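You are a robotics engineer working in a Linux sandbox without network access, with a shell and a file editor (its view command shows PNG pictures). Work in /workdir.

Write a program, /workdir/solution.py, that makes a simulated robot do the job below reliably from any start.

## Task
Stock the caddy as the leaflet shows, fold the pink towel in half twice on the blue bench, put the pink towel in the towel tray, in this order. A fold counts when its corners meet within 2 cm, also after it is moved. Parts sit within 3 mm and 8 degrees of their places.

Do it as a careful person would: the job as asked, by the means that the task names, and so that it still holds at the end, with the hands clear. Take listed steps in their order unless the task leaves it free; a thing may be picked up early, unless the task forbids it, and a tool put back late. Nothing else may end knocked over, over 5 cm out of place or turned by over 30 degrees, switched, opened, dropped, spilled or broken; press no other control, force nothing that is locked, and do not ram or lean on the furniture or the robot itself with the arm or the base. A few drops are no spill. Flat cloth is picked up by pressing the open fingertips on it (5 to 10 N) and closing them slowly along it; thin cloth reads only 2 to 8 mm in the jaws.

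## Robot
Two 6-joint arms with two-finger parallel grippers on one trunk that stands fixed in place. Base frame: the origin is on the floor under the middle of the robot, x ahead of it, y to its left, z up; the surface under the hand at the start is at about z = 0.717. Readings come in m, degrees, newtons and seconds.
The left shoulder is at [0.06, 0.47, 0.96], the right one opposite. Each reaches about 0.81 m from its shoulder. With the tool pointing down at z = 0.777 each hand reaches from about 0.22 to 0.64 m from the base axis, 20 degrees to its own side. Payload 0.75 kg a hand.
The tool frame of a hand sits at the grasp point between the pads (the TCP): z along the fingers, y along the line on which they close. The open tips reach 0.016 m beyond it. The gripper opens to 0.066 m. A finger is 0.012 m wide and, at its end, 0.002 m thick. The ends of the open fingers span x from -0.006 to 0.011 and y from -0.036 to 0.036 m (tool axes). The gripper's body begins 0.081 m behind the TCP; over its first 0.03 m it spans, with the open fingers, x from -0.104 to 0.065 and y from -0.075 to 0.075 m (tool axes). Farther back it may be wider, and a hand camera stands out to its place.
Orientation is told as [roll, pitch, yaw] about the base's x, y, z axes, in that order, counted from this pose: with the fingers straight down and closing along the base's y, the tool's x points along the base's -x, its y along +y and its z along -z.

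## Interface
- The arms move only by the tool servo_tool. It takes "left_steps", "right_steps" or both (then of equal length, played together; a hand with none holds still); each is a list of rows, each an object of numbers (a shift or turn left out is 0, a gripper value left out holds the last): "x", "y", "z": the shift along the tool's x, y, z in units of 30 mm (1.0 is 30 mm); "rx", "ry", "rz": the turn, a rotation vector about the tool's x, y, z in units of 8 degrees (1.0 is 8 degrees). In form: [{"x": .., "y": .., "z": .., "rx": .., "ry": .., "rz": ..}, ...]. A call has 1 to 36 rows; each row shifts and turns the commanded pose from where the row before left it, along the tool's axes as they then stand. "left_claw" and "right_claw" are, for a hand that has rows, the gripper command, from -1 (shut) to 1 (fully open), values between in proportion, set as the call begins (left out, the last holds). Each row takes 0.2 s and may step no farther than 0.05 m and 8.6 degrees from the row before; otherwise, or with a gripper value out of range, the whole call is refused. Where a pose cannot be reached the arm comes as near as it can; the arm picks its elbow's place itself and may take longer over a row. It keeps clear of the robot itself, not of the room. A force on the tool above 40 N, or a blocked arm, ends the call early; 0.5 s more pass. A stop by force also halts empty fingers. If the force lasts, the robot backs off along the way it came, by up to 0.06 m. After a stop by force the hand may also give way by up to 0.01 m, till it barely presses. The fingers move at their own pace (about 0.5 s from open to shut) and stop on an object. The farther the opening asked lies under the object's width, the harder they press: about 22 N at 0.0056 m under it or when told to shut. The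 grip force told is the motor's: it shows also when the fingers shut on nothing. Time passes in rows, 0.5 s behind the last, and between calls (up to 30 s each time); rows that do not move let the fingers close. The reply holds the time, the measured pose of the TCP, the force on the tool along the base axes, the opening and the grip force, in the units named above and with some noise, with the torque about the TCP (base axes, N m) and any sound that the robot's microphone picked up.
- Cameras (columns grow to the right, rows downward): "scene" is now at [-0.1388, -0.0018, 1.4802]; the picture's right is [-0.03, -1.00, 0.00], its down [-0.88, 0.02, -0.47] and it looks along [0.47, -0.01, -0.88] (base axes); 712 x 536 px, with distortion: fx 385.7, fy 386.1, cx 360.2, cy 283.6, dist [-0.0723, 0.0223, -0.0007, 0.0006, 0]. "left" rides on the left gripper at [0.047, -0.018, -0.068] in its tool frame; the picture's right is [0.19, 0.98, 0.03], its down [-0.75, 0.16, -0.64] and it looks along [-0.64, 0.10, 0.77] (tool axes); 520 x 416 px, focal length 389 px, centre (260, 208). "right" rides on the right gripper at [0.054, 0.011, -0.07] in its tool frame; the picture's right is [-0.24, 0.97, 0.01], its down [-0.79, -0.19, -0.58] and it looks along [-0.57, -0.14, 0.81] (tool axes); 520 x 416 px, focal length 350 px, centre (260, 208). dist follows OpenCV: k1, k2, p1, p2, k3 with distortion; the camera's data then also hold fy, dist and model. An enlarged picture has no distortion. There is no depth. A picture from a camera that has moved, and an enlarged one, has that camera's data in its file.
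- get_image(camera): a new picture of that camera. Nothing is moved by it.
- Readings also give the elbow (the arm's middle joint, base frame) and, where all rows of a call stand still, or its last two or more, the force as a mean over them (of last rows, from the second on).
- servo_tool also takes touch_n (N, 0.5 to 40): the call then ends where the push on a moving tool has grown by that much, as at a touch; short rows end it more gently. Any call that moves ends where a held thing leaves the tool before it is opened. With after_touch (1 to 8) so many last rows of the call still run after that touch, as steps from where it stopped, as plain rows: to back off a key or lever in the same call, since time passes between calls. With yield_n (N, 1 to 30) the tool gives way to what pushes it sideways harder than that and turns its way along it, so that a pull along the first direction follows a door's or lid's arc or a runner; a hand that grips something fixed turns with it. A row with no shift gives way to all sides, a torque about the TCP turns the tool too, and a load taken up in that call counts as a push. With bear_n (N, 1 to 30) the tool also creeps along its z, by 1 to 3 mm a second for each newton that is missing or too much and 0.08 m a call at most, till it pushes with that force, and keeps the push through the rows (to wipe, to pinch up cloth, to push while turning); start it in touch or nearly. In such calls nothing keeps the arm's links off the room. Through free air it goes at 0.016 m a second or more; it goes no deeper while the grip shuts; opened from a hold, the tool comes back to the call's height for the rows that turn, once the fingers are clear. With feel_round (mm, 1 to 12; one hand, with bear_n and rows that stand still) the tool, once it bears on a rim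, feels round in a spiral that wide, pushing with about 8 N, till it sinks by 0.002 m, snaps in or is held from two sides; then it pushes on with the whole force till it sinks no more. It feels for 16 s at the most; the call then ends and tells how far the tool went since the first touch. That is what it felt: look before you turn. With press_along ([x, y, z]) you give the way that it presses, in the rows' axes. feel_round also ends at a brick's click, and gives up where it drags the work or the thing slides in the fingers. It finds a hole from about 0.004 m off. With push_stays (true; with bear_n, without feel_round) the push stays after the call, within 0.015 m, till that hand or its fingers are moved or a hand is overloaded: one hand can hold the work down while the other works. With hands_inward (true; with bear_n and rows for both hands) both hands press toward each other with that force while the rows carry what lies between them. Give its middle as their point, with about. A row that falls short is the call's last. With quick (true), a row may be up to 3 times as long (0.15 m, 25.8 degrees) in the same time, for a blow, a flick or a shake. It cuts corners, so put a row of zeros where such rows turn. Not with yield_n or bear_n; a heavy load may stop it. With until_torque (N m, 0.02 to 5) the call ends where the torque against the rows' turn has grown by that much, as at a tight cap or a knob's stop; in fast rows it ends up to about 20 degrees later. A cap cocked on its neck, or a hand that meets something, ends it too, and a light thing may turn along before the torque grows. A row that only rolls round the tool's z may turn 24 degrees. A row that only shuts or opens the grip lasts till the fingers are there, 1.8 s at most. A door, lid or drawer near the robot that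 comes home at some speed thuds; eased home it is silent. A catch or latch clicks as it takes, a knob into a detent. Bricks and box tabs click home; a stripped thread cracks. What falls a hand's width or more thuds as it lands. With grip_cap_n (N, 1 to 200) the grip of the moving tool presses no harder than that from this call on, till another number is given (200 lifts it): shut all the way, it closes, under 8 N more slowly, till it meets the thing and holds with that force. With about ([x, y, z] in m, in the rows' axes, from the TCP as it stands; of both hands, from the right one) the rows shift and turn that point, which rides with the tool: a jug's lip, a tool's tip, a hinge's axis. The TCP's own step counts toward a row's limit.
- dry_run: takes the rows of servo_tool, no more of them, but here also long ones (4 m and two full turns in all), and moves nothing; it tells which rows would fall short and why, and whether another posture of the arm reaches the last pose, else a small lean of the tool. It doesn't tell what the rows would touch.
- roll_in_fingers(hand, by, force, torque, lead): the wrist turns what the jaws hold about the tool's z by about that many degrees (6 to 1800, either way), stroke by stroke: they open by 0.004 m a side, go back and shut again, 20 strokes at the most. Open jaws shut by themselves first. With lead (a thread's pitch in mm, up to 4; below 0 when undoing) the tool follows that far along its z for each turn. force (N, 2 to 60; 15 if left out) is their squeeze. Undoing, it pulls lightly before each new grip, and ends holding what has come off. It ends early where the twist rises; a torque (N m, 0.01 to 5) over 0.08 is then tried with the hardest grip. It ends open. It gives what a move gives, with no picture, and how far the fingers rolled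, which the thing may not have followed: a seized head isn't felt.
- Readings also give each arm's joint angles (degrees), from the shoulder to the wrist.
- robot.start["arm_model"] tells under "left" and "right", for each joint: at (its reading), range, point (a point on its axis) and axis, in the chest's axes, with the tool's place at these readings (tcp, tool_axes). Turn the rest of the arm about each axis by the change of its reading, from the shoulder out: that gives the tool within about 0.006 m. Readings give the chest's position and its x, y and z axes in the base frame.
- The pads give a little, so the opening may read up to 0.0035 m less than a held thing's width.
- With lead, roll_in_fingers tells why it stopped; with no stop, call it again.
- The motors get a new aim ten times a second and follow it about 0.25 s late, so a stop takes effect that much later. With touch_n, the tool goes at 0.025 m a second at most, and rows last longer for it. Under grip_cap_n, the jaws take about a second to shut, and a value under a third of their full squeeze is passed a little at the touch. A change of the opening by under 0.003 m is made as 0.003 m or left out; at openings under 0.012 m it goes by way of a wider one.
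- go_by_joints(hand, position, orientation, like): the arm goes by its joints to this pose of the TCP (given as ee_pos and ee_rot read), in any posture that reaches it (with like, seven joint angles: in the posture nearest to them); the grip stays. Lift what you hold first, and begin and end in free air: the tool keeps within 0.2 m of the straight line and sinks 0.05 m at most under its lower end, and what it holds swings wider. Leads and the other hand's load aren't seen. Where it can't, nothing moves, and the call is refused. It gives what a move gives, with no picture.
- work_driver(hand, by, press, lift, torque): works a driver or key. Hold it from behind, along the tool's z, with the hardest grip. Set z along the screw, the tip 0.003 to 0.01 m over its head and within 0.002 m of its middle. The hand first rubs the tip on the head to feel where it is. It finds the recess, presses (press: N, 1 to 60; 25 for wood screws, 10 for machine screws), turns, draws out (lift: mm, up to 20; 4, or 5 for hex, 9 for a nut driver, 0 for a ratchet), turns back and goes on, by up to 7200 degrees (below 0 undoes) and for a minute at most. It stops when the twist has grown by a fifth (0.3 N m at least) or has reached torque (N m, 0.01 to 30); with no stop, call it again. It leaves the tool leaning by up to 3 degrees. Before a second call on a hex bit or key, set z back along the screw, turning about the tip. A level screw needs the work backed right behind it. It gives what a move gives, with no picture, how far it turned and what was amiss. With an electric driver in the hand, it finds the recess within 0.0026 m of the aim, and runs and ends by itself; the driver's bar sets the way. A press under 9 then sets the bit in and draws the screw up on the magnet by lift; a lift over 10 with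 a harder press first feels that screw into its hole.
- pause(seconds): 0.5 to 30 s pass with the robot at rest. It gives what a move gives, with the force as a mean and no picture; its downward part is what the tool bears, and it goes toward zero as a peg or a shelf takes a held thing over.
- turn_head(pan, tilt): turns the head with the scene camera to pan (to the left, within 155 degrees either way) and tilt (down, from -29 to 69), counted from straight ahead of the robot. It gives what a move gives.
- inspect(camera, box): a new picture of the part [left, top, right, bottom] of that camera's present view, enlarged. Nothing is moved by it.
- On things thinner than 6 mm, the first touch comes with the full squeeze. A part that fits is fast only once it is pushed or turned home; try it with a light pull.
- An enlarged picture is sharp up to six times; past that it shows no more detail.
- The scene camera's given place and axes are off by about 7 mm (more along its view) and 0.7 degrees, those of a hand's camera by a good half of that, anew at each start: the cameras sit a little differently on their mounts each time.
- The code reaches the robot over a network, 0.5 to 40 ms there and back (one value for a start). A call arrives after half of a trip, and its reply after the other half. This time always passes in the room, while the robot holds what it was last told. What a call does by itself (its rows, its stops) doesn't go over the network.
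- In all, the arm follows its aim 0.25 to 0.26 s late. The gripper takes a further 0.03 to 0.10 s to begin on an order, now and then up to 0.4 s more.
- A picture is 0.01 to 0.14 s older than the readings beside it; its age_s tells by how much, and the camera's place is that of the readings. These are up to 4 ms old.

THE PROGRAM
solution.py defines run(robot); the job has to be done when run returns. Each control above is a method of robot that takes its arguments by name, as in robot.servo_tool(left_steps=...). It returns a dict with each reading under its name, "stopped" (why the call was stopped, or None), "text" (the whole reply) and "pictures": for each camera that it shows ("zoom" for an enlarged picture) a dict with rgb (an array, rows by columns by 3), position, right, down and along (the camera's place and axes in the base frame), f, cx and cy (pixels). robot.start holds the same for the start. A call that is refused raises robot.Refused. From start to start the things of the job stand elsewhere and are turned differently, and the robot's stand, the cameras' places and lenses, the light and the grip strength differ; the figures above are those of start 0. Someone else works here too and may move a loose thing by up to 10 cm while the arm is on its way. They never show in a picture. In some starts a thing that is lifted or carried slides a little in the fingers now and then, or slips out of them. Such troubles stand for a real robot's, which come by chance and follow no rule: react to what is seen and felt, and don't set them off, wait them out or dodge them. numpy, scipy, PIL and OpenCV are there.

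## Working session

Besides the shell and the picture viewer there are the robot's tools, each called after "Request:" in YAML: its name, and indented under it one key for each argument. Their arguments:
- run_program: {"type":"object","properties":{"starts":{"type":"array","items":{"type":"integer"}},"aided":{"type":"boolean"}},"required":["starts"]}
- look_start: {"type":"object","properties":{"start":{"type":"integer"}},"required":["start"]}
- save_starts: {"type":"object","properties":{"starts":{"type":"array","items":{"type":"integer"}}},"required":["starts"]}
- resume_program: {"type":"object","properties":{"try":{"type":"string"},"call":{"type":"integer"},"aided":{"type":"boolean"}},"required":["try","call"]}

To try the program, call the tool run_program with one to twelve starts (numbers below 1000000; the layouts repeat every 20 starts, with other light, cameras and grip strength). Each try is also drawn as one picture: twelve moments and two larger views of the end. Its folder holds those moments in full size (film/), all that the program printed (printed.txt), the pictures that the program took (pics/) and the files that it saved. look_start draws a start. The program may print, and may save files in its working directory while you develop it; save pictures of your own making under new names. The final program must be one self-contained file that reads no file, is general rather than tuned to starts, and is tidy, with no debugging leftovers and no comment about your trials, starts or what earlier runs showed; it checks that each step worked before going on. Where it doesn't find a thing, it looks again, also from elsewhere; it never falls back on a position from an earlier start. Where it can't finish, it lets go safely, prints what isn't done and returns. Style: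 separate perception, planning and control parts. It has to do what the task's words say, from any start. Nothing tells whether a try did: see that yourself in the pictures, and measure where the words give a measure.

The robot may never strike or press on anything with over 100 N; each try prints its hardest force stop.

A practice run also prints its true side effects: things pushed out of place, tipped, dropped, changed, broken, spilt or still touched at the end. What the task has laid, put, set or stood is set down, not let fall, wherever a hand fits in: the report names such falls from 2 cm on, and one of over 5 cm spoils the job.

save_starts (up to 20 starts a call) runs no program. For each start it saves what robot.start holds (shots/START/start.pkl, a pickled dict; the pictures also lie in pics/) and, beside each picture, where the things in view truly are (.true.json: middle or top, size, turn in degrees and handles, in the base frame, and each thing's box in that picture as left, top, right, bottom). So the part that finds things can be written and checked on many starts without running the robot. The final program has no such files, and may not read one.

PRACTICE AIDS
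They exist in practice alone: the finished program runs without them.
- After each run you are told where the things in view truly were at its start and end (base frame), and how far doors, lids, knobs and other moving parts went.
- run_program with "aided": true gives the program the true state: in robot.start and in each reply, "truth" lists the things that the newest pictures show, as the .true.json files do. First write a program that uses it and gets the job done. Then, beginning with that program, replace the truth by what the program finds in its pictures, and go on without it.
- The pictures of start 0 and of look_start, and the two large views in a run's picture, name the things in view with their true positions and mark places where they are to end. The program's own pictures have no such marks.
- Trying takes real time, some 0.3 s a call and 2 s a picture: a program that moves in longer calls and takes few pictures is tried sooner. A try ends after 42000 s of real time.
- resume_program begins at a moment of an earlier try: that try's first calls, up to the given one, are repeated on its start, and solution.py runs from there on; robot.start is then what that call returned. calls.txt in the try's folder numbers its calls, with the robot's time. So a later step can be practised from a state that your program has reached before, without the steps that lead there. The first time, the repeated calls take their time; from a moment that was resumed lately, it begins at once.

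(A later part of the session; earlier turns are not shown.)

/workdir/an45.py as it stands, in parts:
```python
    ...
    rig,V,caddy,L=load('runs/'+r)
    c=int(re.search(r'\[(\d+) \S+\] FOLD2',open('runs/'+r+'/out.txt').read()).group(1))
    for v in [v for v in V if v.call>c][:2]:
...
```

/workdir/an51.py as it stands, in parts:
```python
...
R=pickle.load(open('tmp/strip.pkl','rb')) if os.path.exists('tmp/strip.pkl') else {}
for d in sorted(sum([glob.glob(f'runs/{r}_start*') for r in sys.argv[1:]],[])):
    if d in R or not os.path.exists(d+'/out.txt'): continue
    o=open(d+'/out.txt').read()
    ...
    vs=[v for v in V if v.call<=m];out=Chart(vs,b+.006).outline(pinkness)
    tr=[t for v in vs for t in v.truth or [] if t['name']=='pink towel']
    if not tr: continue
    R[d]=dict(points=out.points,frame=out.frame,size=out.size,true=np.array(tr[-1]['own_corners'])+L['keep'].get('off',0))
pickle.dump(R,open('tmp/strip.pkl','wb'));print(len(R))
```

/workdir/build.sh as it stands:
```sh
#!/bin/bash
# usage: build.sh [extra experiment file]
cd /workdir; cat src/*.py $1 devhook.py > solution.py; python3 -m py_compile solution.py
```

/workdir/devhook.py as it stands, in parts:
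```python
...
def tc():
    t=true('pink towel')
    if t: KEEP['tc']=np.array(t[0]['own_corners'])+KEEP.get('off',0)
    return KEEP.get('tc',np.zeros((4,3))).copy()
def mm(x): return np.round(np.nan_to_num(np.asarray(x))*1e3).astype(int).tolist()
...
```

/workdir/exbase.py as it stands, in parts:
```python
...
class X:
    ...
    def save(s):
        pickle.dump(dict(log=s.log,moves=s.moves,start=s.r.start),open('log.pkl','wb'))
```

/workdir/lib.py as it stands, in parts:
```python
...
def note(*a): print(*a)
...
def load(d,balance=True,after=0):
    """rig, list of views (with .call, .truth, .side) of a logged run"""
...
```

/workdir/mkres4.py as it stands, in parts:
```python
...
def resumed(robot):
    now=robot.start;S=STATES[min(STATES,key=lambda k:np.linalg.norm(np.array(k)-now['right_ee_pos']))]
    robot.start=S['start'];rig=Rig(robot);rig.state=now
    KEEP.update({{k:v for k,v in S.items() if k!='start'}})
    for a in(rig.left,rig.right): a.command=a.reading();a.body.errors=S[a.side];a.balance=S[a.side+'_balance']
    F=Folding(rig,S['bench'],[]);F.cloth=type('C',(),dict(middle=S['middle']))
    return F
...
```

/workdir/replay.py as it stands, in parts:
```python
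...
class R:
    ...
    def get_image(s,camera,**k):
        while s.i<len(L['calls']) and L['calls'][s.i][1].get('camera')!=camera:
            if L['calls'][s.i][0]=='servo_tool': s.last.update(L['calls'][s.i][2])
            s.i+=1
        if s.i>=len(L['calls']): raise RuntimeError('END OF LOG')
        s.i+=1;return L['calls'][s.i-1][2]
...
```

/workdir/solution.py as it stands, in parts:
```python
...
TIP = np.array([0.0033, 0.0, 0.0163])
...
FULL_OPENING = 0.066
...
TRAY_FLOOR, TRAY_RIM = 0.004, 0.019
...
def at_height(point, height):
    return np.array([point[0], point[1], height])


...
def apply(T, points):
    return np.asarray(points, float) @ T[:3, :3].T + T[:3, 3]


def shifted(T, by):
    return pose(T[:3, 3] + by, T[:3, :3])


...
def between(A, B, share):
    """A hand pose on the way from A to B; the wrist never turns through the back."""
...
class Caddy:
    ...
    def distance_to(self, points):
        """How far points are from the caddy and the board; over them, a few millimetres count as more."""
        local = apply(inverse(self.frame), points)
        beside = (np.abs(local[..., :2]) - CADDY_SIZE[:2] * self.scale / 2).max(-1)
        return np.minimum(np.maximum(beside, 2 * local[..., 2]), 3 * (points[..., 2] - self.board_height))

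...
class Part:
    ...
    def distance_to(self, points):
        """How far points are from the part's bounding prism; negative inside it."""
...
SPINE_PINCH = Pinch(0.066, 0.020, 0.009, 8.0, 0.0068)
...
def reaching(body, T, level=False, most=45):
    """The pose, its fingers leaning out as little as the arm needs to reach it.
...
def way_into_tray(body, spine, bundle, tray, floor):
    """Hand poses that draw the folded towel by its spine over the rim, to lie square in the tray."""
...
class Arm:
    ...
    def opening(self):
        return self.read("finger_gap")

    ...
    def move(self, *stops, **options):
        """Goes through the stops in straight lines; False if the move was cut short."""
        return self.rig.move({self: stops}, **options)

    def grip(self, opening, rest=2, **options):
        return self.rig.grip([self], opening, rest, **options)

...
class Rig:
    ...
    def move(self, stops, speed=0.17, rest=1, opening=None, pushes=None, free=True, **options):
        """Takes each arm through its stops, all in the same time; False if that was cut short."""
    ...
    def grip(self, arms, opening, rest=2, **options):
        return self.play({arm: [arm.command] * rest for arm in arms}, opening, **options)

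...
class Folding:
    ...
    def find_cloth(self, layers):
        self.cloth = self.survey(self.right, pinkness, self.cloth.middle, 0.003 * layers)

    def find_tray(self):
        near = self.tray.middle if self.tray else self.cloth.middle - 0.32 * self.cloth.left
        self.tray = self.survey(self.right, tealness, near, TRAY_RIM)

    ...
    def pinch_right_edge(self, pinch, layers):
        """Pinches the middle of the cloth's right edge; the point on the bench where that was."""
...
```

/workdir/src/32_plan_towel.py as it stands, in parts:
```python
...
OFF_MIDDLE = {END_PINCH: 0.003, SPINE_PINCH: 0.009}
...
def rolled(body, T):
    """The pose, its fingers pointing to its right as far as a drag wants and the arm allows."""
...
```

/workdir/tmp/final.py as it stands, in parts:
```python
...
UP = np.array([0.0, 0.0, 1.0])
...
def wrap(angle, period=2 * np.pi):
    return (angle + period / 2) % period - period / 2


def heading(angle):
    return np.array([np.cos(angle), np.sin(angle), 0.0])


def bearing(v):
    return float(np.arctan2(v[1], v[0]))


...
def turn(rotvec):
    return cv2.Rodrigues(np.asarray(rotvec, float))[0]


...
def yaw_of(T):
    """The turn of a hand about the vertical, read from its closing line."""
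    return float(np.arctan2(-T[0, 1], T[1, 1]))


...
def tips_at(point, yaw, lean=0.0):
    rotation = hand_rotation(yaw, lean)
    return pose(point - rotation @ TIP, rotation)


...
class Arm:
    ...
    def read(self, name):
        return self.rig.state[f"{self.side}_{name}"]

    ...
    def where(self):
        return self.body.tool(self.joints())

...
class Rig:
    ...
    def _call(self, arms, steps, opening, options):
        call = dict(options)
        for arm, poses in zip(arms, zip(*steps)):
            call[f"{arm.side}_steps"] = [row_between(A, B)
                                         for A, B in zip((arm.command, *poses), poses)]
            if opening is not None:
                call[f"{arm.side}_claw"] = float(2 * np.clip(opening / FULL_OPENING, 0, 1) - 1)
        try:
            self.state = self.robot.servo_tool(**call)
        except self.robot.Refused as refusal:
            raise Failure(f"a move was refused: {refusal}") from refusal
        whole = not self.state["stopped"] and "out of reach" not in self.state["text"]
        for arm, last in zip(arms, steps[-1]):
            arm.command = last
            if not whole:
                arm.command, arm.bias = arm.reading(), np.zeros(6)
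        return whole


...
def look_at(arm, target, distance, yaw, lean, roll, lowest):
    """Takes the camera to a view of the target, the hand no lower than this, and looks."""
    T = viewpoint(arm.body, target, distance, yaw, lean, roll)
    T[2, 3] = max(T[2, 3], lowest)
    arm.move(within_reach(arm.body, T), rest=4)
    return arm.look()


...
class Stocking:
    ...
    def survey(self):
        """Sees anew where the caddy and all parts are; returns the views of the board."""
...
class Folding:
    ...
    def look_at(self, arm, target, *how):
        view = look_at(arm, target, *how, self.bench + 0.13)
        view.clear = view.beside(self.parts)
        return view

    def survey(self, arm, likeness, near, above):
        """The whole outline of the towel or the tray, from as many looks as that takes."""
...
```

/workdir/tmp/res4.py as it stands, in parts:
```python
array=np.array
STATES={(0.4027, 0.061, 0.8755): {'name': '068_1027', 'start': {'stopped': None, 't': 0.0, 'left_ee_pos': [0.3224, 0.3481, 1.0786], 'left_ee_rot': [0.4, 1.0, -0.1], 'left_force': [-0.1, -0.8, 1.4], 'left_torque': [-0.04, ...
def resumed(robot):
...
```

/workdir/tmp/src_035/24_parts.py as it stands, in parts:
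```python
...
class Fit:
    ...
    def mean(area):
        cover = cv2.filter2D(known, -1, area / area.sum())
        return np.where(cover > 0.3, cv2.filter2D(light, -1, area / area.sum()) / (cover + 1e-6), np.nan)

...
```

```bash
cd /workdir && cat > an53.py <<'E'
# what the drag does to the corners
import sys,re,glob,lib;from lib import *
import os
lib.note=lambda *a:0
R=pickle.load(open('tmp/drag.pkl','rb')) if os.path.exists('tmp/drag.pkl') else {}
ds=sorted(sum([glob.glob(f'runs/{r}_start*') for r in sys.argv[1:]],[]))
for d in ds:
    if d in R or not os.path.exists(d+'/out.txt'): continue
    o=open(d+'/out.txt').read()
    if 'LAID' not in o or 'FOLD2' not in o: continue
    n=int(re.findall(r'\[(\d+) \S+\] FOLD2',o)[-1]);m=int(re.findall(r'\[(\d+) \S+\] LAID',o)[-1]);g=int(re.findall(r'\[(\d+) \S+\] gap',o)[-1])
    rig,V,caddy,L=load(d,after=10**6);seq=[]
    for i in range(n,m+1):
        name,k,r=L['calls'][i-1]
        if name!='servo_tool': continue
        rig.state=r;t=[t for t in r.get('truth') or [] if t['name']=='pink towel']
        seq.append((i,rig.right.where(),np.array(t[0]['own_corners']) if t else None,r['right_finger_gap']))
    sv=re.findall(r'survey \d+ (\[.*?\]) (\[.*?\]) (\S+)',o[o.rindex('FOLD2'):])
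    R[d]=dict(seq=seq,g=g,sv=[(eval(a),eval(b),float(c)) for a,b,c in sv])
pickle.dump(R,open('tmp/drag.pkl','wb'))
rows=[]
for d in ds:
    if d not in R: continue
    r=R[d];seq=r['seq'];b,tr=r['sv'][:2];by=np.radians(b[2]);rel=(np.array(tr[0])-b[0])@turn(UP*by)
    def off(c,yaw): return ((c[:3]-c[3])@turn(UP*yaw))[:,:2]*1e3
    S={i:(T,c,g) for i,T,c,g in seq};g=r['g'];last=seq[-1][0];ye=yaw_of(S[last-2][0])
    rolls=[np.degrees(np.arcsin(abs(S[i][0][2,1]))) for i in range(g+1,last-1)]
    o0,o1,o2,o3,o4=off(seq[0][2],by),off(S[g][1],by),off(S[g+2][1],by),off(S[last-2][1],ye),off(S[last][1],ye)
    f=lambda a:'%3d %3d'%tuple(np.round(a[1:].mean(0)-a[0]/2))
    rows.append((rel[0],'%-9s tray %4d %4d turn %3d roll %2d %2d gap %3d | pinch %s lift %s drag %s open %s | all %s d0 %3d %3d'%(d[5:9]+d[14:],*rel[:2],np.degrees(ye-by),rolls[0],rolls[-1],S[g][2]*1e4,f(o1-o0),f(o2-o1),f(o3-o2),f(o4-o3),f(o4-o0),*(o4-o0)[0])))
for _,s in sorted(rows): print(s)
E
python3 an53.py 065 066 067 068 074
```

```text
066_79    tray    5 -241 turn  -5 roll 16 39 gap  86 | pinch   0  -2 lift   2   2 drag   1  -7 open   0  -1 | all   4  -7 d0   1  -7
066_86    tray    6 -277 turn  -4 roll 39 39 gap  86 | pinch  -1   0 lift   3   2 drag   0  -4 open   0   1 | all   2  -2 d0   1  -3
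074_86    tray   14 -276 turn  -3 roll 40 39 gap  88 | pinch   1   0 lift   1   0 drag   2  -4 open   1   0 | all   4  -2 d0   2  -2
068_1026  tray   16 -269 turn  -5 roll 39 39 gap  91 | pinch   0   0 lift   1   0 drag   0   0 open   0   0 | all   1   0 d0  -1  -2
074_46    tray   23 -270 turn  -2 roll 39 39 gap  95 | pinch   0  -1 lift   1   1 drag   1  -3 open   1   0 | all   2  -3 d0   1  -5
067_1006  tray   29 -268 turn   0 roll 39 39 gap  85 | pinch   0   0 lift   1   0 drag   1  -2 open   1  -1 | all   2  -2 d0   0  -1
065_46    tray   40 -278 turn   1 roll 39 39 gap  91 | pinch   1  -1 lift   0   0 drag   3   1 open   1   1 | all   5   2 d0  -2  -6
067_1020  tray   49 -251 turn   9 roll 22 39 gap  88 | pinch   1  -1 lift  -1   0 drag   1  -1 open   1   1 | all   1  -2 d0   0  -4
074_60    tray   51 -264 turn  12 roll 16 39 gap  97 | pinch   1   0 lift   2   0 drag   5  -5 open   0   0 | all   9  -5 d0   6  -7
066_53    tray   51 -290 turn  -1 roll 39 39 gap  95 | pinch   0  -1 lift   0   0 drag   3   1 open   0   1 | all   3   1 d0   0  -7
065_93    tray   51 -291 turn   1 roll 40 39 gap  82 | pinch   1  -2 lift   0  -1 drag   3   0 open   1   0 | all   6  -1 d0   6  -3
074_41    tray   52 -305 turn  -8 roll 33 39 gap  90 | pinch   0   0 lift   0   1 drag   3  -5 open   1   0 | all   5  -4 d0   2  -5
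068_1021  tray   62 -300 turn  -6 roll 33 39 gap  84 | pinch   0   0 lift   0   1 drag   2  -4 open   1  -1 | all   4  -4 d0   2  -3
068_1039  tray   64 -224 turn   0 roll 22 39 gap 109 | pinch   1   0 lift   0   0 drag   3   0 open   0  -1 | all   4  -1 d0   1  -4
067_1022  tray   66 -239 turn  -1 roll 39 39 gap  90 | pinch   0   0 lift  -1   1 drag   3  -2 open   0   0 | all   2  -1 d0   0  -5
065_82    tray   71 -248 turn   0 roll 39 39 gap  90 | pinch   1   0 lift   0   1 drag   2   1 open   1  -1 | all   4   1 d0   2  -6
066_1001  tray   72 -305 turn  -7 roll 33 39 gap  90 | pinch   0  -1 lift   0   0 drag   1  -5 open   1   0 | all   2  -6 d0   2  -3
067_1018  tray   73 -286 turn   8 roll 16 39 gap  87 | pinch   0   0 lift   0   0 drag   4  -2 open   1   0 | all   5  -2 d0   0  -4
068_1033  tray   77 -279 turn   3 roll 39 39 gap 115 | pinch   1  -1 lift   0   1 drag   5  -3 open   0  -2 | all   6  -5 d0   6 -11
067_1011  tray   77 -301 turn  -4 roll 17 39 gap  92 | pinch   0   1 lift   1   0 drag  -1   6 open  -1   0 | all  -1   7 d0   0  -5
068_1029  tray   79 -254 turn -12 roll  0 39 gap  81 | pinch   0   1 lift   1   1 drag   5  -7 open   0   1 | all   7  -4 d0   4 -10
065_52    tray   80 -245 turn  -2 roll 34 39 gap  88 | pinch   1  -1 lift   1   1 drag   3   0 open   0   0 | all   5   0 d0   0  -5
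068_1012  tray   81 -225 turn  -2 roll 39 39 gap  95 | pinch   1   0 lift  -1   2 drag   3   0 open   1   0 | all   3   3 d0   3  -2
067_1016  tray   81 -262 turn  53 roll 27 39 gap  86 | pinch   1   1 lift   0  -1 drag   1  -2 open   0  -1 | all   2  -3 d0   1  -6
065_41    tray   87 -309 turn  -1 roll 27 39 gap  86 | pinch   0   1 lift   2   1 drag   3  -4 open   1  -1 | all   5  -3 d0   0  -6
066_89    tray   94 -253 turn -10 roll  0 39 gap 112 | pinch  -1  -1 lift   0   1 drag   2  -7 open   1  -2 | all   3  -9 d0   2  -6
066_95    tray   95 -291 turn   6 roll 27 39 gap  84 | pinch   1  -2 lift   2   2 drag   3  -3 open   0   0 | all   5  -3 d0   4  -4
067_1023  tray   95 -261 turn  -7 roll 33 39 gap  92 | pinch   0   1 lift  -1   1 drag  -4   3 open   5  -2 | all   1   2 d0  -2  -2
068_1035  tray   97 -282 turn   5 roll 27 39 gap  90 | pinch   1   0 lift   1   2 drag   0  -2 open   1   0 | all   3   0 d0   1  -4
074_1012  tray   97 -232 turn   0 roll 39 40 gap  90 | pinch   1   0 lift   1   1 drag   2   0 open   2   0 | all   6   2 d0   2  -5
065_38    tray   98 -277 turn  15 roll 16 39 gap  87 | pinch   0   2 lift   0   0 drag   3  -3 open   1  -1 | all   5  -3 d0   4  -6
065_69    tray  105 -251 turn  -5 roll  0 39 gap  87 | pinch   0   0 lift   0  -1 drag   5  -7 open   0   0 | all   4  -8 d0  -1  -7
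068_1034  tray  111 -273 turn   5 roll 22 39 gap  92 | pinch   0   1 lift   0   0 drag   3  -3 open   1   0 | all   4  -2 d0   2  -2
066_54    tray  118 -285 turn   4 roll 22 39 gap  88 | pinch   0  -1 lift   1  -2 drag   3  -3 open   1  -1 | all   5  -6 d0   0  -1
068_1024  tray  118 -287 turn   4 roll 39 39 gap  86 | pinch   0   0 lift   0   1 drag   2  -5 open   1  -1 | all   3  -5 d0   1  -3
066_1004  tray  120 -279 turn   2 roll 39 39 gap  90 | pinch   1  -1 lift   1   1 drag   4  -4 open   0   0 | all   6  -4 d0   1  -3
074_64    tray  121 -289 turn   5 roll 39 39 gap 100 | pinch   1   0 lift   1   1 drag   3  -4 open   0   0 | all   5  -2 d0   1  -5
067_1017  tray  123 -266 turn -15 roll 22 39 gap  91 | pinch   1   0 lift  -2   0 drag   2  -4 open   0   0 | all   1  -4 d0  -1  -6
067_1012  tray  126 -216 turn   7 roll 39 40 gap  87 | pinch   3  -3 lift  -3   2 drag   6   4 open   2   1 | all   7   4 d0   1  -2
066_87    tray  136 -257 turn  19 roll 27 39 gap  83 | pinch  -1   2 lift   1   2 drag   2   1 open   0   0 | all   1   5 d0   2  -5
065_51    tray  140 -293 turn   6 roll 16 39 gap  91 | pinch   1  -2 lift   0   0 drag   5  -4 open   1   0 | all   7  -5 d0   4 -11
074_71    tray  143 -291 turn   7 roll 16 39 gap  89 | pinch   1   0 lift   0   0 drag   3  -3 open   2  -2 | all   5  -4 d0   0  -5
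074_77    tray  145 -264 turn  -8 roll 16 39 gap  92 | pinch   0   0 lift   1   0 drag   1  -4 open   2  -2 | all   5  -6 d0   1  -5
068_1027  tray  146 -258 turn  23 roll 22 39 gap  90 | pinch   2   1 lift  -1   0 drag   2  -1 open   2   0 | all   4   2 d0   2  -3
067_1007  tray  146 -257 turn  24 roll 16 39 gap 101 | pinch   1   3 lift   0   1 drag   1  -1 open   2   0 | all   4   2 d0   3  -9
074_1027  tray  149 -250 turn  24 roll 22 39 gap  92 | pinch   0   2 lift   0   0 drag   3  -2 open   1  -1 | all   4  -2 d0   1  -4
074_87    tray  162 -244 turn  27 roll 22 39 gap  84 | pinch   1  -1 lift   0   1 drag   2   1 open   0  -1 | all   3   0 d0   3  -4
066_90    tray  167 -272 turn  -5 roll 16 21 gap 100 | pinch  -1   1 lift   4   2 drag  -1  -3 open   0  -1 | all   2   0 d0  -1  -6
074_1005  tray  175 -259 turn  60 roll 22 39 gap  89 | pinch   0  -2 lift   3   2 drag   8 -12 open   0   0 | all  10 -12 d0  12 -19
065_85    tray  176 -263 turn  58 roll 22 39 gap  88 | pinch   0  -1 lift   1   0 drag   5  -6 open   0   0 | all   6  -7 d0   4  -4
065_57    tray  177 -257 turn  -3 roll 16 39 gap 106 | pinch   0  -1 lift  -1  -1 drag   4  -3 open   1  -2 | all   4  -7 d0   2  -6
067_1008  tray  186 -274 turn   8 roll  5 33 gap  89 | pinch   1   2 lift   0   0 drag   4  -5 open   0   1 | all   4  -1 d0   5  -7
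068_1005  tray  188 -248 turn  60 roll 27 39 gap  97 | pinch   1   0 lift  -1  -1 drag   3  -4 open   0   0 | all   2  -6 d0   1  -3
067_1005  tray  193 -252 turn  59 roll 28 39 gap  91 | pinch   1   2 lift  -1   3 drag   3   0 open   0   1 | all   3   7 d0   2  -4
074_1030  tray  201 -247 turn   1 roll 21 22 gap  70 | pinch  -1  -3 lift   0   1 drag   3  -6 open   1   3 | all   3  -5 d0   1  -9
065_50    tray  206 -258 turn   0 roll 17 22 gap  87 | pinch   1   1 lift   0   0 drag   3 -11 open   1   0 | all   5  -9 d0   3 -12
068_1030  tray  229 -217 turn   3 roll 28 21 gap  89 | pinch   2   1 lift  -2   1 drag  12  -9 open  -1   0 | all  11  -8 d0  -1  -1
```

```bash
cd /workdir && cat an47.py | cut -c1-300; python3 an47.py 065 066 067 068 074 | tail -5; python3 an48.py
```

```text
# features and targets for the second fold
import sys,re,glob,lib;from lib import *
lib.note=lambda *a:0
from multiprocessing import Pool
def one(d):
    o=open(d+'/out.txt').read()
    if 'FOLD2' not in o: return
    num=lambda k:int(re.findall(r'\[(\d+) \S+\] '+k,o)[-1])
    c1,ce,cf=num('FOLD1'),num('end '),num('FOLD2')
    rig,V,caddy,L=load(d,after=c1);K=L['keep']
    def C0(c):
        for n,k,r in L['calls'][:c][::-1]:
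            t=[t for t in r.get('truth') or [] if t['name']=='pink towel']
            if t: return np.array(t[0]['own_corners'])
    e=[eval(x) for x in re.findall(r'corner \[.*?\] (\[.*?\])',o)[-2:]]
    off=K.get('off',0)+np.mean(e,0)*[1,1,0]/1e3
    C=lambda c:C0(c)+off
    def H(c):
        rig.state=L['calls'][c-1][2];return rig.right.where()
    W=[v for v in V if c1<v.call<ce and v.side=='right']
    cloth=Chart(W[:-1],K['bench']+.006).outline(pinkness);R=cloth.frame[:3,:3]
    cp=[int(x) for x in re.findall(r'\[(\d+) \S+\] press',o) if c1<int(x)<ce][-1]
    tip=lambda c:apply(H(c),TIP)
    p=tip(cp);f=lambda X:((X-p)@R*1e3)
    en=[eval(x) for x in re.findall(r'\[.*?\]',re.findall(r'\] end (.*)',o)[-1])]
    lean=np.degrees(np.arccos(-H(cp)[2,2]));force=rig.right.read('force')[2]
    H(ce-1);gap=rig.right.opening()*1e3
    return dict(name=d[5:9]+d[14:],gap=gap,lean=lean,force=force,start=f(C(cp-3)),closed=f(C(cp+4)),tipc=f(tip(cp+4)),hang=f(C(ce)),tiph=f(tip(ce-1)),pre=f(C(ce+5)),tipe=f(tip(ce+5)),post=f(C(cf)),final=f(C(9999)),
      corners=f(cloth.corners),size=cloth.size*1e3,margin=f(cloth.edge(p,cloth.ahead))[0],near=f(cloth.edge(p,-cloth.ahead))[0],edge=f(cloth.edge(p,-cloth.left))[1],
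      edgef=f(cloth.edge(p+.055*cloth.ahead,-cloth.left))[1],farerr=np.array([en[1][1],en[0][0]]),yaw=np.degrees(cloth.yaw))
D=[x for x in map(one,sorted(sum([glob.glob(f'runs/{r}_start*') for r in sys.argv[1:]],[]))) if x]
pickle.dump(D,open('tmp/D.pkl','wb'));print(len(D))
57
far err [ 2.6 -1.4] [3.2 3. ]
{'x': (np.float64(67.3), np.float64(4.7)), 'y': (np.float64(44.8), np.float64(7.1)), 'd': (np.float64(10.9), np.float64(6.6))}
dbl         0.1  0.3   0.17 ( 2.26) -0.23 (-4.67)  0.19 ( 3.63)
gap         7.3  1.9   0.26 ( 0.65) -0.31 (-1.16)  0.12 ( 0.43)
lean        3.5  0.3  -0.01 (-0.11)  0.18 ( 4.92) -0.02 (-0.65)
force       9.8  1.4  -0.10 (-0.34)  0.05 ( 0.27) -0.02 (-0.10)
margin     71.0  1.9   0.05 ( 0.12)  0.02 ( 0.08)  0.08 ( 0.26)
near      -80.6  1.4   0.18 ( 0.61) -0.07 (-0.34) -0.01 (-0.05)
edge      -22.6  1.0  -0.03 (-0.12) -0.05 (-0.35)  0.02 ( 0.11)
edgef     -22.7  1.5  -0.01 (-0.03) -0.05 (-0.23)  0.04 ( 0.16)
width     160.5  1.9  -0.21 (-0.52)  0.21 ( 0.76) -0.05 (-0.17)
length    316.3  4.6   0.27 ( 0.28)  0.08 ( 0.13)  0.02 ( 0.02)
yaw        -2.0  4.7  -0.02 (-0.02) -0.14 (-0.21)  0.04 ( 0.06)
farx       76.1  7.4   0.09 ( 0.05) -0.17 (-0.16)  0.24 ( 0.21)
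fary      140.6  5.0   0.08 ( 0.07)  0.09 ( 0.13)  0.22 ( 0.29)
tipcx       4.1  1.4   0.11 ( 0.35) -0.17 (-0.84) -0.13 (-0.61)
tipcy      13.8  2.5  -0.05 (-0.10) -0.12 (-0.36)  0.16 ( 0.42)
tipez      26.4  1.0   0.10 ( 0.48)  0.03 ( 0.21)  0.08 ( 0.52)
tipex       7.5  7.1   0.15 ( 0.10) -0.36 (-0.35)  0.27 ( 0.25)
tipey      93.6  5.2   0.05 ( 0.04) -0.22 (-0.30)  0.41 ( 0.52)
Tstartx    70.5  1.7   0.12 ( 0.34)  0.17 ( 0.69)  0.08 ( 0.32)
Tstarty   -16.0  2.4  -0.32 (-0.62)  0.09 ( 0.26) -0.14 (-0.38)
Tlead      17.1  3.0  -0.51 (-0.79)  0.09 ( 0.21) -0.32 (-0.69)
Thangx     57.2  4.6   0.23 ( 0.24)  0.27 ( 0.41) -0.24 (-0.34)
Thangy    -12.2 10.6  -0.42 (-0.18)  0.06 ( 0.04) -0.14 (-0.09)
Thangz     22.8  6.0   0.10 ( 0.08)  0.42 ( 0.50) -0.12 (-0.13)
Tprex      57.2  3.8   0.20 ( 0.24)  0.28 ( 0.51) -0.38 (-0.65)
Tprey      -8.1  8.2  -0.45 (-0.26) -0.17 (-0.15)  0.06 ( 0.05)
x 4.68 1 ('length',) [67.3   0.28]
x 4.67 2 ('force', 'length') [67.3  -0.58  0.32]
x 4.69 3 ('force', 'length', 'tipcx') [67.3  -0.59  0.32  0.35]
y 6.86 1 ('tipex',) [44.84 -0.35]
y 6.7 2 ('lean', 'tipex') [44.84  7.08 -0.4 ]
y 6.56 3 ('lean', 'farx', 'tipex') [44.84  6.98  0.46 -0.81]
d 6.25 1 ('tipey',) [10.9   0.52]
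d 6.18 2 ('tipcx', 'tipey') [10.9  -0.82  0.54]
d 6.14 3 ('tipcx', 'tipcy', 'tipey') [10.9  -0.88  0.61  0.58]
```

```bash
cd /workdir && cp solution.py tmp/final_075.py && python3 mkres4.py FOLD2 074_1005 074_1030 074_60 074_77 074_41 074_71 && cat > ex21.py <<'E'

def tell(F,tag):
    c=tc();T=F.right.where();R=turn(UP*yaw_of(T));tip=apply(T,TIP);d=(c[:3]-c[3])@R
    note("D",tag,'rim tip %4d c %4d'%(F.tray.distance_to(tip)*1e3,F.tray.distance_to(c[3])*1e3),'c3',mm((c[3]-at_height(tip,F.bench))@R),'x',mm(d[:,0]),'y',mm(d[:,1]),'gap',F.right.opening())
def run(robot):
    F=resumed(robot);F.find_cloth(4);F.find_tray();arm=F.right
    point=F.pinch_right_edge(SPINE_PINCH,3);tell(F,'pinched')
    stops=way_into_tray(arm.body,point,F.cloth,F.tray,F.bench+TRAY_FLOOR)
    fine=stops[:2]+[between(stops[1],stops[2],s) for s in np.linspace(0,1,9)[1:]]+[between(stops[2],stops[3],s) for s in(.33,.67,1)]+stops[4:]
    for i,T in enumerate(fine): arm.move(T,speed=.05,rest=0);tell(F,i)
    arm.grip(0.05,rest=4);arm.move(reaching(arm.body,shifted(stops[-1],UP*0.1)),speed=0.06,opening=FULL_OPENING);tell(F,'laid')
E
./build.sh "tmp/res4.py ex21.py"
```

```text
074_1005 resume at 114
074_1030 resume at 114
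074_60 resume at 118
074_77 resume at 115
074_41 resume at 117
074_71 resume at 116
```

Request:
resume_program:
  try: "074_start1005"
  call: 114
  aided: true

```text
start 1005: the program ran to its end; ended at 252 s after 39 calls; force stops 0; side effects: none; picture: runs/076_start1005/film.png
truly, at the start (base frame, m): mouthwash beaker middle [0.453, 0.24, 0.76], turned -85.0 degrees; polish tub middle [0.418, 0.412, 0.745], turned -119.0 degrees; brushing timer middle [0.437, 0.32, 0.759], turned 80.0 degrees; microbrush tube middle [0.391, 0.357, 0.756], turned -25.0 degrees; mixing pot middle [0.288, 0.381, 0.742], turned -98.0 degrees; mixing pot middle [0.297, 0.254, 0.742], turned -36.0 degrees; varnish bottle middle [0.339, 0.348, 0.754], turned -135.0 degrees; varnish bottle middle [0.38, 0.234, 0.754], turned -85.0 degrees; floss dispenser middle [0.309, 0.32, 0.747], turned 110.0 degrees; pink towel middle [0.499, -0.012, 0.717], its own corners [[0.331, 0.134, 0.717], [0.353, -0.168, 0.718], [0.656, -0.152, 0.717], [0.635, 0.15, 0.717]], 100% lying open; blue bench top [0.623, -0.007, 0.714], turned -85.0 degrees; towel tray top [0.6, -0.324, 0.718], turned -119.0 degrees; hygiene set-up board middle [0.452, 0.316, 0.719], turned -85.0 degrees; hygiene caddy middle [0.566, 0.325, 0.735], turned -85.0 degrees
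truly, at the end (base frame, m): mouthwash beaker middle [0.453, 0.24, 0.76], turned -85.0 degrees; polish tub middle [0.418, 0.412, 0.745], turned -119.0 degrees; brushing timer middle [0.437, 0.32, 0.759], turned 80.0 degrees; microbrush tube middle [0.391, 0.357, 0.756], turned -25.0 degrees; mixing pot middle [0.288, 0.381, 0.742], turned -98.0 degrees; mixing pot middle [0.297, 0.254, 0.742], turned -36.0 degrees; varnish bottle middle [0.339, 0.348, 0.754], turned -135.0 degrees; varnish bottle middle [0.38, 0.234, 0.754], turned -85.0 degrees; floss dispenser middle [0.309, 0.32, 0.747], turned 110.0 degrees; pink towel middle [0.602, -0.318, 0.731], its own corners [[0.602, -0.221, 0.727], [0.596, -0.218, 0.732], [0.605, -0.226, 0.738], [0.596, -0.225, 0.721]], 25% lying open; towel tray top [0.6, -0.324, 0.718], turned -119.0 degrees; towel tray middle [0.6, -0.324, 0.724], turned -119.0 degrees; hygiene set-up board middle [0.452, 0.316, 0.719], turned -85.0 degrees; hygiene caddy middle [0.566, 0.325, 0.735], turned -85.0 degrees
```

Request:
resume_program:
  try: "074_start77"
  call: 115
  aided: true

```text
start 77: the program ran to its end; ended at 251 s after 35 calls; force stops 0; side effects: none; picture: runs/077_start77/film.png
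truly, at the start (base frame, m): mouthwash beaker middle [0.453, 0.275, 0.764], turned -91.0 degrees; polish tub middle [0.444, 0.45, 0.749], turned -71.0 degrees; brushing timer middle [0.454, 0.393, 0.763], turned -136.0 degrees; microbrush tube middle [0.331, 0.305, 0.76], turned 155.0 degrees; mixing pot middle [0.299, 0.429, 0.746], turned 151.0 degrees; mixing pot middle [0.314, 0.346, 0.746], turned -38.0 degrees; varnish bottle middle [0.382, 0.392, 0.758], turned 13.0 degrees; varnish bottle middle [0.435, 0.355, 0.758], turned 16.0 degrees; floss dispenser middle [0.318, 0.395, 0.751], turned 21.0 degrees; pink towel middle [0.474, 0.028, 0.723], its own corners [[0.322, 0.189, 0.723], [0.315, -0.113, 0.725], [0.618, -0.126, 0.723], [0.625, 0.176, 0.723]], 100% lying open; blue bench top [0.599, 0.021, 0.72], turned -91.0 degrees; towel tray top [0.511, -0.298, 0.724], turned -105.0 degrees; hygiene set-up board middle [0.459, 0.359, 0.724], turned -91.0 degrees; hygiene caddy middle [0.564, 0.357, 0.74], turned -91.0 degrees
truly, at the end (base frame, m): mouthwash beaker middle [0.453, 0.275, 0.764], turned -91.0 degrees; polish tub middle [0.444, 0.45, 0.749], turned -71.0 degrees; brushing timer middle [0.454, 0.393, 0.763], turned -136.0 degrees; microbrush tube middle [0.331, 0.305, 0.76], turned 155.0 degrees; mixing pot middle [0.299, 0.429, 0.746], turned 151.0 degrees; mixing pot middle [0.314, 0.346, 0.746], turned -38.0 degrees; varnish bottle middle [0.382, 0.392, 0.758], turned 13.0 degrees; varnish bottle middle [0.435, 0.355, 0.758], turned 16.0 degrees; floss dispenser middle [0.318, 0.395, 0.751], turned 21.0 degrees; pink towel middle [0.515, -0.296, 0.737], its own corners [[0.6, -0.247, 0.733], [0.604, -0.246, 0.738], [0.603, -0.262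, 0.745], [0.598, -0.252, 0.727]], 27% lying open; blue bench top [0.599, 0.021, 0.72], turned -91.0 degrees; towel tray top [0.511, -0.298, 0.724], turned -105.0 degrees; towel tray middle [0.511, -0.298, 0.73], turned -105.0 degrees; hygiene set-up board middle [0.459, 0.359, 0.724], turned -91.0 degrees; caddy leaflet middle [0.786, -0.072, 0.854], turned -96.0 degrees; hygiene caddy middle [0.564, 0.357, 0.74], turned -91.0 degrees
```

```bash
cd /workdir; grep -h "\] D " runs/076*/out.txt runs/077*/out.txt
```

```text
[23 232s] D pinched rim tip  129 c  155 c3 [69, 87, 1] x [4, -2, -6] y [3, 15, 5] gap 0.009
[24 233s] D 0 rim tip  118 c  118 c3 [70, 76, 1] x [5, -1, -5] y [3, 16, 5] gap 0.0089
[25 234s] D 1 rim tip   98 c  109 c3 [62, 80, 1] x [5, -2, -5] y [4, 15, 4] gap 0.0089
[26 235s] D 2 rim tip   75 c   89 c3 [67, 75, 1] x [5, -1, -5] y [4, 16, 4] gap 0.0089
[27 236s] D 3 rim tip   52 c   70 c3 [70, 71, 1] x [5, -1, -5] y [3, 16, 4] gap 0.0089
[28 238s] D 4 rim tip   30 c   54 c3 [70, 70, 1] x [5, 0, -5] y [4, 15, 5] gap 0.0088
[29 239s] D 5 rim tip    9 c   43 c3 [68, 73, 1] x [4, -1, -7] y [3, 15, 5] gap 0.0088
[30 240s] D 6 rim tip  -14 c   31 c3 [65, 78, 1] x [4, -1, -7] y [4, 16, 6] gap 0.0088
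[31 241s] D 7 rim tip  -37 c   13 c3 [71, 74, 4] x [5, 1, -3] y [4, 13, 6] gap 0.0088
[32 242s] D 8 rim tip  -61 c   -7 c3 [79, 66, 22] x [7, 7, 3] y [-4, 1, -12] gap 0.0088
[33 243s] D 9 rim tip  -82 c  -30 c3 [83, 49, 5] x [6, 6, 1] y [-4, 2, -8] gap 0.0087
[34 244s] D 10 rim tip -103 c  -36 c3 [77, 63, 5] x [6, 7, 2] y [-4, 2, -8] gap 0.0087
[35 246s] D 11 rim tip -113 c  -37 c3 [76, 67, 5] x [7, 7, 3] y [-4, 2, -8] gap 0.0087
[36 247s] D 12 rim tip -105 c  -37 c3 [77, 68, 5] x [6, 6, 3] y [-3, 3, -7] gap 0.0087
[37 248s] D 13 rim tip  -85 c  -40 c3 [71, 82, 5] x [7, 6, 3] y [-3, 3, -8] gap 0.0087
[39 252s] D laid rim tip  -84 c  -38 c3 [79, 88, 5] x [6, 6, 3] y [-3, 3, -8] gap 0.066
[19 231s] D pinched rim tip  115 c  199 c3 [54, 91, 2] x [1, 3, 4] y [9, 14, 6] gap 0.0094
[20 233s] D 0 rim tip   95 c  164 c3 [64, 81, 2] x [1, 5, 6] y [9, 15, 3] gap 0.0092
[21 234s] D 1 rim tip   77 c  136 c3 [69, 73, 2] x [2, 5, 6] y [10, 14, 2] gap 0.0092
[22 235s] D 2 rim tip   51 c  126 c3 [59, 83, 2] x [1, 4, 5] y [10, 15, 3] gap 0.0092
[23 236s] D 3 rim tip   27 c  112 c3 [57, 84, 2] x [0, 3, 4] y [9, 15, 3] gap 0.0092
[24 237s] D 4 rim tip   10 c   94 c3 [57, 82, 2] x [0, 3, 4] y [10, 15, 3] gap 0.0092
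[25 238s] D 5 rim tip   -5 c   79 c3 [56, 84, 2] x [0, 3, 4] y [9, 15, 3] gap 0.0092
[26 239s] D 6 rim tip  -22 c   62 c3 [55, 85, 2] x [2, 4, 6] y [10, 15, 2] gap 0.0092
[27 240s] D 7 rim tip  -36 c   53 c3 [52, 89, 2] x [0, 3, 5] y [10, 15, 4] gap 0.0092
[28 242s] D 8 rim tip  -52 c   39 c3 [51, 93, 2] x [0, 3, 6] y [8, 11, 1] gap 0.0092
[29 243s] D 9 rim tip  -69 c   18 c3 [47, 89, 27] x [-1, 3, 7] y [3, 4, -9] gap 0.0094
[30 244s] D 10 rim tip  -87 c   -4 c3 [57, 85, 12] x [-1, 4, 7] y [5, 7, -5] gap 0.0094
[31 245s] D 11 rim tip -101 c  -24 c3 [61, 88, 6] x [0, 4, 6] y [4, 8, -6] gap 0.0092
[32 246s] D 12 rim tip  -91 c  -34 c3 [62, 87, 6] x [0, 5, 7] y [5, 8, -6] gap 0.0092
[33 247s] D 13 rim tip  -72 c  -34 c3 [65, 92, 6] x [1, 5, 6] y [5, 8, -7] gap 0.0092
[35 251s] D laid rim tip  -68 c  -35 c3 [63, 111, 6] x [0, 4, 8] y [5, 7, -8] gap 0.0661
```

```bash
cd /workdir && cat > ex22.py <<'E'

def tell(F,tag):
    c=tc();T=F.right.where();R=turn(UP*yaw_of(T));tip=apply(T,TIP);d=(c[:3]-c[3])@R
    note("D",tag,'rim tip %4d c %4d'%(F.tray.distance_to(tip)*1e3,F.tray.distance_to(c[3])*1e3),'h',mm(tip[2]-F.bench),'c3',mm((c[3]-at_height(tip,F.bench))@R),'x',mm(d[:,0]),'y',mm(d[:,1]),'z',mm(d[:,2]),'gap',F.right.opening())
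def run(robot):
    F=resumed(robot);F.find_cloth(4);F.find_tray();arm=F.right
    spine=F.pinch_right_edge(SPINE_PINCH,3);tell(F,'pinched')
    bundle,tray=F.cloth,F.tray
    straight = bearing(tray.middle - bundle.middle) + np.pi / 2
    yaw = bundle.yaw + wrap(tray.yaw - bundle.yaw, np.pi / 2)
    way = heading(yaw - np.pi / 2)
    end = at_height(tray.middle, F.bench+TRAY_FLOOR) + 0.039 * way + OFF_MIDDLE[SPINE_PINCH] * heading(yaw)
    st=[(spine+UP*.052,bundle.yaw),(spine+.015*bundle.left+UP*.1,bundle.yaw),(spine+.03*bundle.left+UP*.13,bundle.yaw),(spine+.04*bundle.left+UP*.17,bundle.yaw)]
    st+=[(end-s*way+UP*h,yaw) for s,h in((.09,.165),(.09,.135),(.08,.115),(.065,.095),(.045,.07),(.02,.042),(0,.028))]
    stops=[rolled(arm.body,tips_at(p,y)) for p,y in st]
    for i,T in enumerate(stops):
        arm.move(T,speed=.05,rest=0);tell(F,i)
        if i==3: F.look_at(F.left,apply(T,TIP)-UP*.07,.3,-70,-50,0)
        if i>2: robot.get_image(camera='scene')
    arm.grip(0.05,rest=4);arm.move(reaching(arm.body,shifted(stops[-1],UP*0.1)),speed=0.06,opening=FULL_OPENING);tell(F,'laid')
    F.survey(arm, pinkness, tray.middle, 0.016)
E
./build.sh "tmp/res4.py ex22.py"; grep -n "def viewpoint" -A14 src/*.py; grep -n "def hand_rotation" -A8 src/*.py;  grep -n "def tips_at" -A6 src/*.py
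```

```text
src/30_plan.py:5:def viewpoint(body, target, distance, yaw, lean, roll=0.0):
src/30_plan.py-6-    """The hand pose (angles in degrees) whose camera sees the target between the fingertips."""
src/30_plan.py-7-    rotation = hand_rotation(*np.radians([yaw, lean])) @ turn([np.radians(roll), 0.0, 0.0])
src/30_plan.py-8-    eye = body.mount()[:3, 3]
src/30_plan.py-9-    return pose(target - rotation @ (eye + distance * unit(TIP - eye)), rotation)
src/30_plan.py-10-
src/30_plan.py-11-
src/30_plan.py-12-def within_reach(body, T):
src/30_plan.py-13-    """The pose, or the nearest to it on the way to an easy one that the arm does reach."""
src/30_plan.py-14-    shoulder = body.chain.shoulder
src/30_plan.py-15-    outward = bearing(T[:3, 3] - shoulder)
src/30_plan.py-16-    easy = pose([*(shoulder + 0.35 * heading(outward))[:2], min(T[2, 3], shoulder[2] + 0.05)],
src/30_plan.py-17-                hand_rotation(outward))
src/30_plan.py-18-    for share in np.linspace(0, 1, 21):
src/30_plan.py-19-        if body.reaches(between(T, easy, share), 0.03):
src/10_geometry.py:78:def hand_rotation(yaw, lean=0.0):
src/10_geometry.py-79-    """Fingers down, turned by yaw, their tips leaning ahead about the closing line."""
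src/10_geometry.py-80-    return turn(UP * yaw) @ turn([0.0, -lean, 0.0]) @ FINGERS_DOWN
src/10_geometry.py-81-
src/10_geometry.py-82-
src/10_geometry.py-83-def tips_at(point, yaw, lean=0.0):
src/10_geometry.py-84-    rotation = hand_rotation(yaw, lean)
src/10_geometry.py-85-    return pose(point - rotation @ TIP, rotation)
src/10_geometry.py-86-
src/10_geometry.py:83:def tips_at(point, yaw, lean=0.0):
src/10_geometry.py-84-    rotation = hand_rotation(yaw, lean)
src/10_geometry.py-85-    return pose(point - rotation @ TIP, rotation)
src/10_geometry.py-86-
src/10_geometry.py-87-
src/10_geometry.py-88-def plumb(T):
src/10_geometry.py-89-    """The hand's pose, turned about its fingertips until the fingers point straight down."""
```

Request:
resume_program:
  try: "074_start77"
  call: 115
  aided: true

```text
start 77: the program ran to its end; ended at 261 s after 46 calls; force stops 0; side effects: none; picture: runs/078_start77/film.png
truly, at the start (base frame, m): mouthwash beaker middle [0.453, 0.275, 0.764], turned -91.0 degrees; polish tub middle [0.444, 0.45, 0.749], turned -71.0 degrees; brushing timer middle [0.454, 0.393, 0.763], turned -136.0 degrees; microbrush tube middle [0.331, 0.305, 0.76], turned 155.0 degrees; mixing pot middle [0.299, 0.429, 0.746], turned 151.0 degrees; mixing pot middle [0.314, 0.346, 0.746], turned -38.0 degrees; varnish bottle middle [0.382, 0.392, 0.758], turned 13.0 degrees; varnish bottle middle [0.435, 0.355, 0.758], turned 16.0 degrees; floss dispenser middle [0.318, 0.395, 0.751], turned 21.0 degrees; pink towel middle [0.474, 0.028, 0.723], its own corners [[0.322, 0.189, 0.723], [0.315, -0.113, 0.725], [0.618, -0.126, 0.723], [0.625, 0.176, 0.723]], 100% lying open; blue bench top [0.599, 0.021, 0.72], turned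 -91.0 degrees; towel tray top [0.511, -0.298, 0.724], turned -105.0 degrees; hygiene set-up board middle [0.459, 0.359, 0.724], turned -91.0 degrees; hygiene caddy middle [0.564, 0.357, 0.74], turned -91.0 degrees
truly, at the end (base frame, m): mouthwash beaker middle [0.453, 0.275, 0.764], turned -91.0 degrees; polish tub middle [0.444, 0.45, 0.749], turned -71.0 degrees; brushing timer middle [0.454, 0.393, 0.763], turned -136.0 degrees; microbrush tube middle [0.331, 0.305, 0.76], turned 155.0 degrees; mixing pot middle [0.299, 0.429, 0.746], turned 151.0 degrees; mixing pot middle [0.314, 0.346, 0.746], turned -38.0 degrees; varnish bottle middle [0.382, 0.392, 0.758], turned 13.0 degrees; varnish bottle middle [0.435, 0.355, 0.758], turned 16.0 degrees; floss dispenser middle [0.318, 0.395, 0.751], turned 21.0 degrees; pink towel middle [0.513, -0.313, 0.739], its own corners [[0.608, -0.291, 0.732], [0.605, -0.284, 0.737], [0.609, -0.292, 0.745], [0.593, -0.289, 0.727]], 27% lying open; blue bench top [0.599, 0.021, 0.72], turned -91.0 degrees; towel tray top [0.511, -0.298, 0.724], turned -105.0 degrees; towel tray middle [0.511, -0.298, 0.73], turned -105.0 degrees; hygiene set-up board middle [0.459, 0.359, 0.724], turned -91.0 degrees; caddy leaflet middle [0.786, -0.072, 0.854], turned -96.0 degrees
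```

```bash
cd /workdir; grep -h "\] D \|EXC" runs/078*/out.txt; ls runs/078*/pics/*.png | xargs -n1 basename | tr '\n' ' '
```

```text
[19 231s] D pinched rim tip  116 c  199 h 26 c3 [53, 91, 2] x [1, 3, 4] y [10, 15, 6] z [6, 11, 17] gap 0.0092
[20 232s] D 0 rim tip   94 c  165 h 54 c3 [62, 82, 2] x [2, 5, 6] y [9, 15, 2] z [5, 11, 17] gap 0.0092
[21 234s] D 1 rim tip  105 c  129 h 99 c3 [74, 32, 2] x [3, 5, 7] y [8, 12, 8] z [1, 4, 26] gap 0.009
[22 235s] D 2 rim tip  120 c   98 h 127 c3 [75, -16, 8] x [3, 5, 8] y [13, 19, 43] z [10, 17, 47] gap 0.009
[23 237s] D 3 rim tip  130 c  116 h 172 c3 [76, -11, 51] x [9, 4, 8] y [11, 23, 41] z [14, 18, 52] gap 0.009
[27 244s] D 4 rim tip  -57 c  -26 h 169 c3 [75, -18, 52] x [7, 0, -1] y [26, 33, 56] z [11, 12, 41] gap 0.009
[29 245s] D 5 rim tip  -58 c  -25 h 140 c3 [76, -14, 22] x [6, 0, -3] y [26, 31, 57] z [12, 13, 42] gap 0.009
[31 246s] D 6 rim tip  -67 c  -32 h 119 c3 [70, -9, 6] x [7, 1, 1] y [18, 23, 49] z [4, 5, 34] gap 0.009
[33 248s] D 7 rim tip  -82 c  -32 h 98 c3 [69, 1, 6] x [13, 5, 12] y [8, 15, 17] z [4, 2, 15] gap 0.009
[35 249s] D 8 rim tip -101 c  -32 h 74 c3 [67, 23, 6] x [14, 6, 15] y [4, 11, 6] z [5, 9, 16] gap 0.009
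[37 250s] D 9 rim tip  -92 c  -32 h 46 c3 [65, 43, 6] x [14, 8, 16] y [4, 9, 2] z [5, 10, 17] gap 0.009
[39 251s] D 10 rim tip  -70 c  -32 h 33 c3 [66, 60, 6] x [15, 10, 16] y [3, 9, 0] z [5, 10, 18] gap 0.0088
[42 255s] D laid rim tip  -69 c  -31 h 130 c3 [69, 74, 6] x [15, 10, 16] y [2, 8, 2] z [5, 10, 18] gap 0.0655
143_right.png 145_right.png 148_right.png 150_right.png 152_right.png 169_left.png 170_scene.png 172_scene.png 174_scene.png 176_scene.png 178_scene.png 180_scene.png 182_scene.png 184_scene.png 188_right.png 190_right.png 
```

```bash
cd /workdir && cat > m5.py <<'E'
import sys
from PIL import Image,ImageDraw
import glob
d=glob.glob('runs/'+sys.argv[1]+'*')[0]+'/pics/';n=sys.argv[2:]
W=Image.new('RGB',(520*min(3,len(n)),416*((len(n)+2)//3)))
for i,x in enumerate(n):
    im=Image.open(glob.glob(d+x+'*.png')[0]).convert('RGB');im.thumbnail((520,416));ImageDraw.Draw(im).text((5,5),x,fill=(255,255,0));W.paste(im,(520*(i%3),416*(i//3)))
W.save('/tmp/m.png')
E
python3 m5.py 078 169 170 190
```

```text
(no output)
```

View /tmp/m.png

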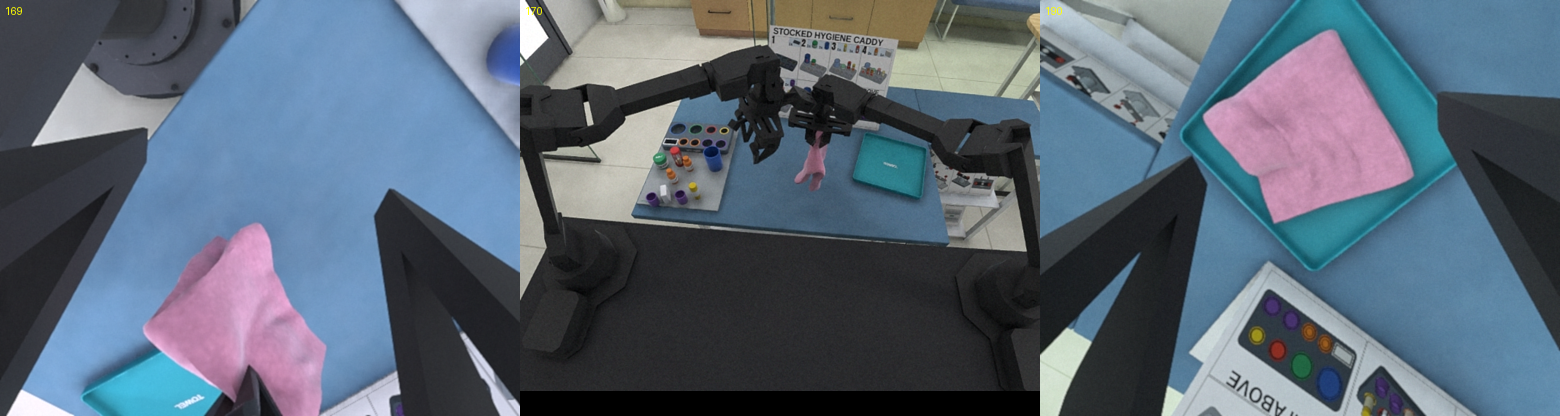

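```bash
cd /workdir && cat > ex23.py <<'E'

def tell(F,tag):
    c=tc();T=F.right.where();R=turn(UP*yaw_of(T));tip=apply(T,TIP);d=(c[:3]-c[3])@R
    note("D",tag,'rim tip %4d c %4d'%(F.tray.distance_to(tip)*1e3,F.tray.distance_to(c[3])*1e3),'h',mm(tip[2]-F.bench),'c3',mm((c[3]-at_height(tip,F.bench))@R),'x',mm(d[:,0]),'y',mm(d[:,1]),'z',mm(d[2,2]))
H=0.078
def run(robot):
    F=resumed(robot);F.find_cloth(4);F.find_tray();arm=F.right
    spine=F.pinch_right_edge(SPINE_PINCH,3);tell(F,'pinched')
    bundle,tray=F.cloth,F.tray
    straight = bearing(tray.middle - bundle.middle) + np.pi / 2
    yaw = straight + wrap(tray.yaw - straight, np.pi / 2)
    way = heading(yaw - np.pi / 2)
    end = at_height(tray.middle, F.bench+TRAY_FLOOR) + 0.039 * way + OFF_MIDDLE[SPINE_PINCH] * heading(yaw)
    st=((spine + UP * 0.052, bundle.yaw), (spine + 0.02 * way + UP * 0.058, bundle.yaw),
                (end - 0.11 * way + UP * H, yaw),(end - 0.06 * way + UP * H, yaw), (end - 0.02 * way + UP * 0.045, yaw),
                (end + UP * 0.028, yaw))
    stops=[rolled(arm.body,tips_at(p,y)) for p,y in st]
    fine=stops[:2]+[between(stops[i],stops[i+1],s) for i,ss in((1,(.7,.85,1)),(2,(.33,.67,1)),(3,(.5,1))) for s in ss]+stops[5:]
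    for i,T in enumerate(fine): arm.move(T,speed=.05,rest=0);tell(F,i)
    arm.grip(0.05,rest=4);arm.move(reaching(arm.body,shifted(stops[-1],UP*0.1)),speed=0.06,opening=FULL_OPENING);tell(F,'laid')
    F.survey(arm, pinkness, tray.middle, 0.016)
E
./build.sh "tmp/res4.py ex23.py"
```

```text
(no output)
```

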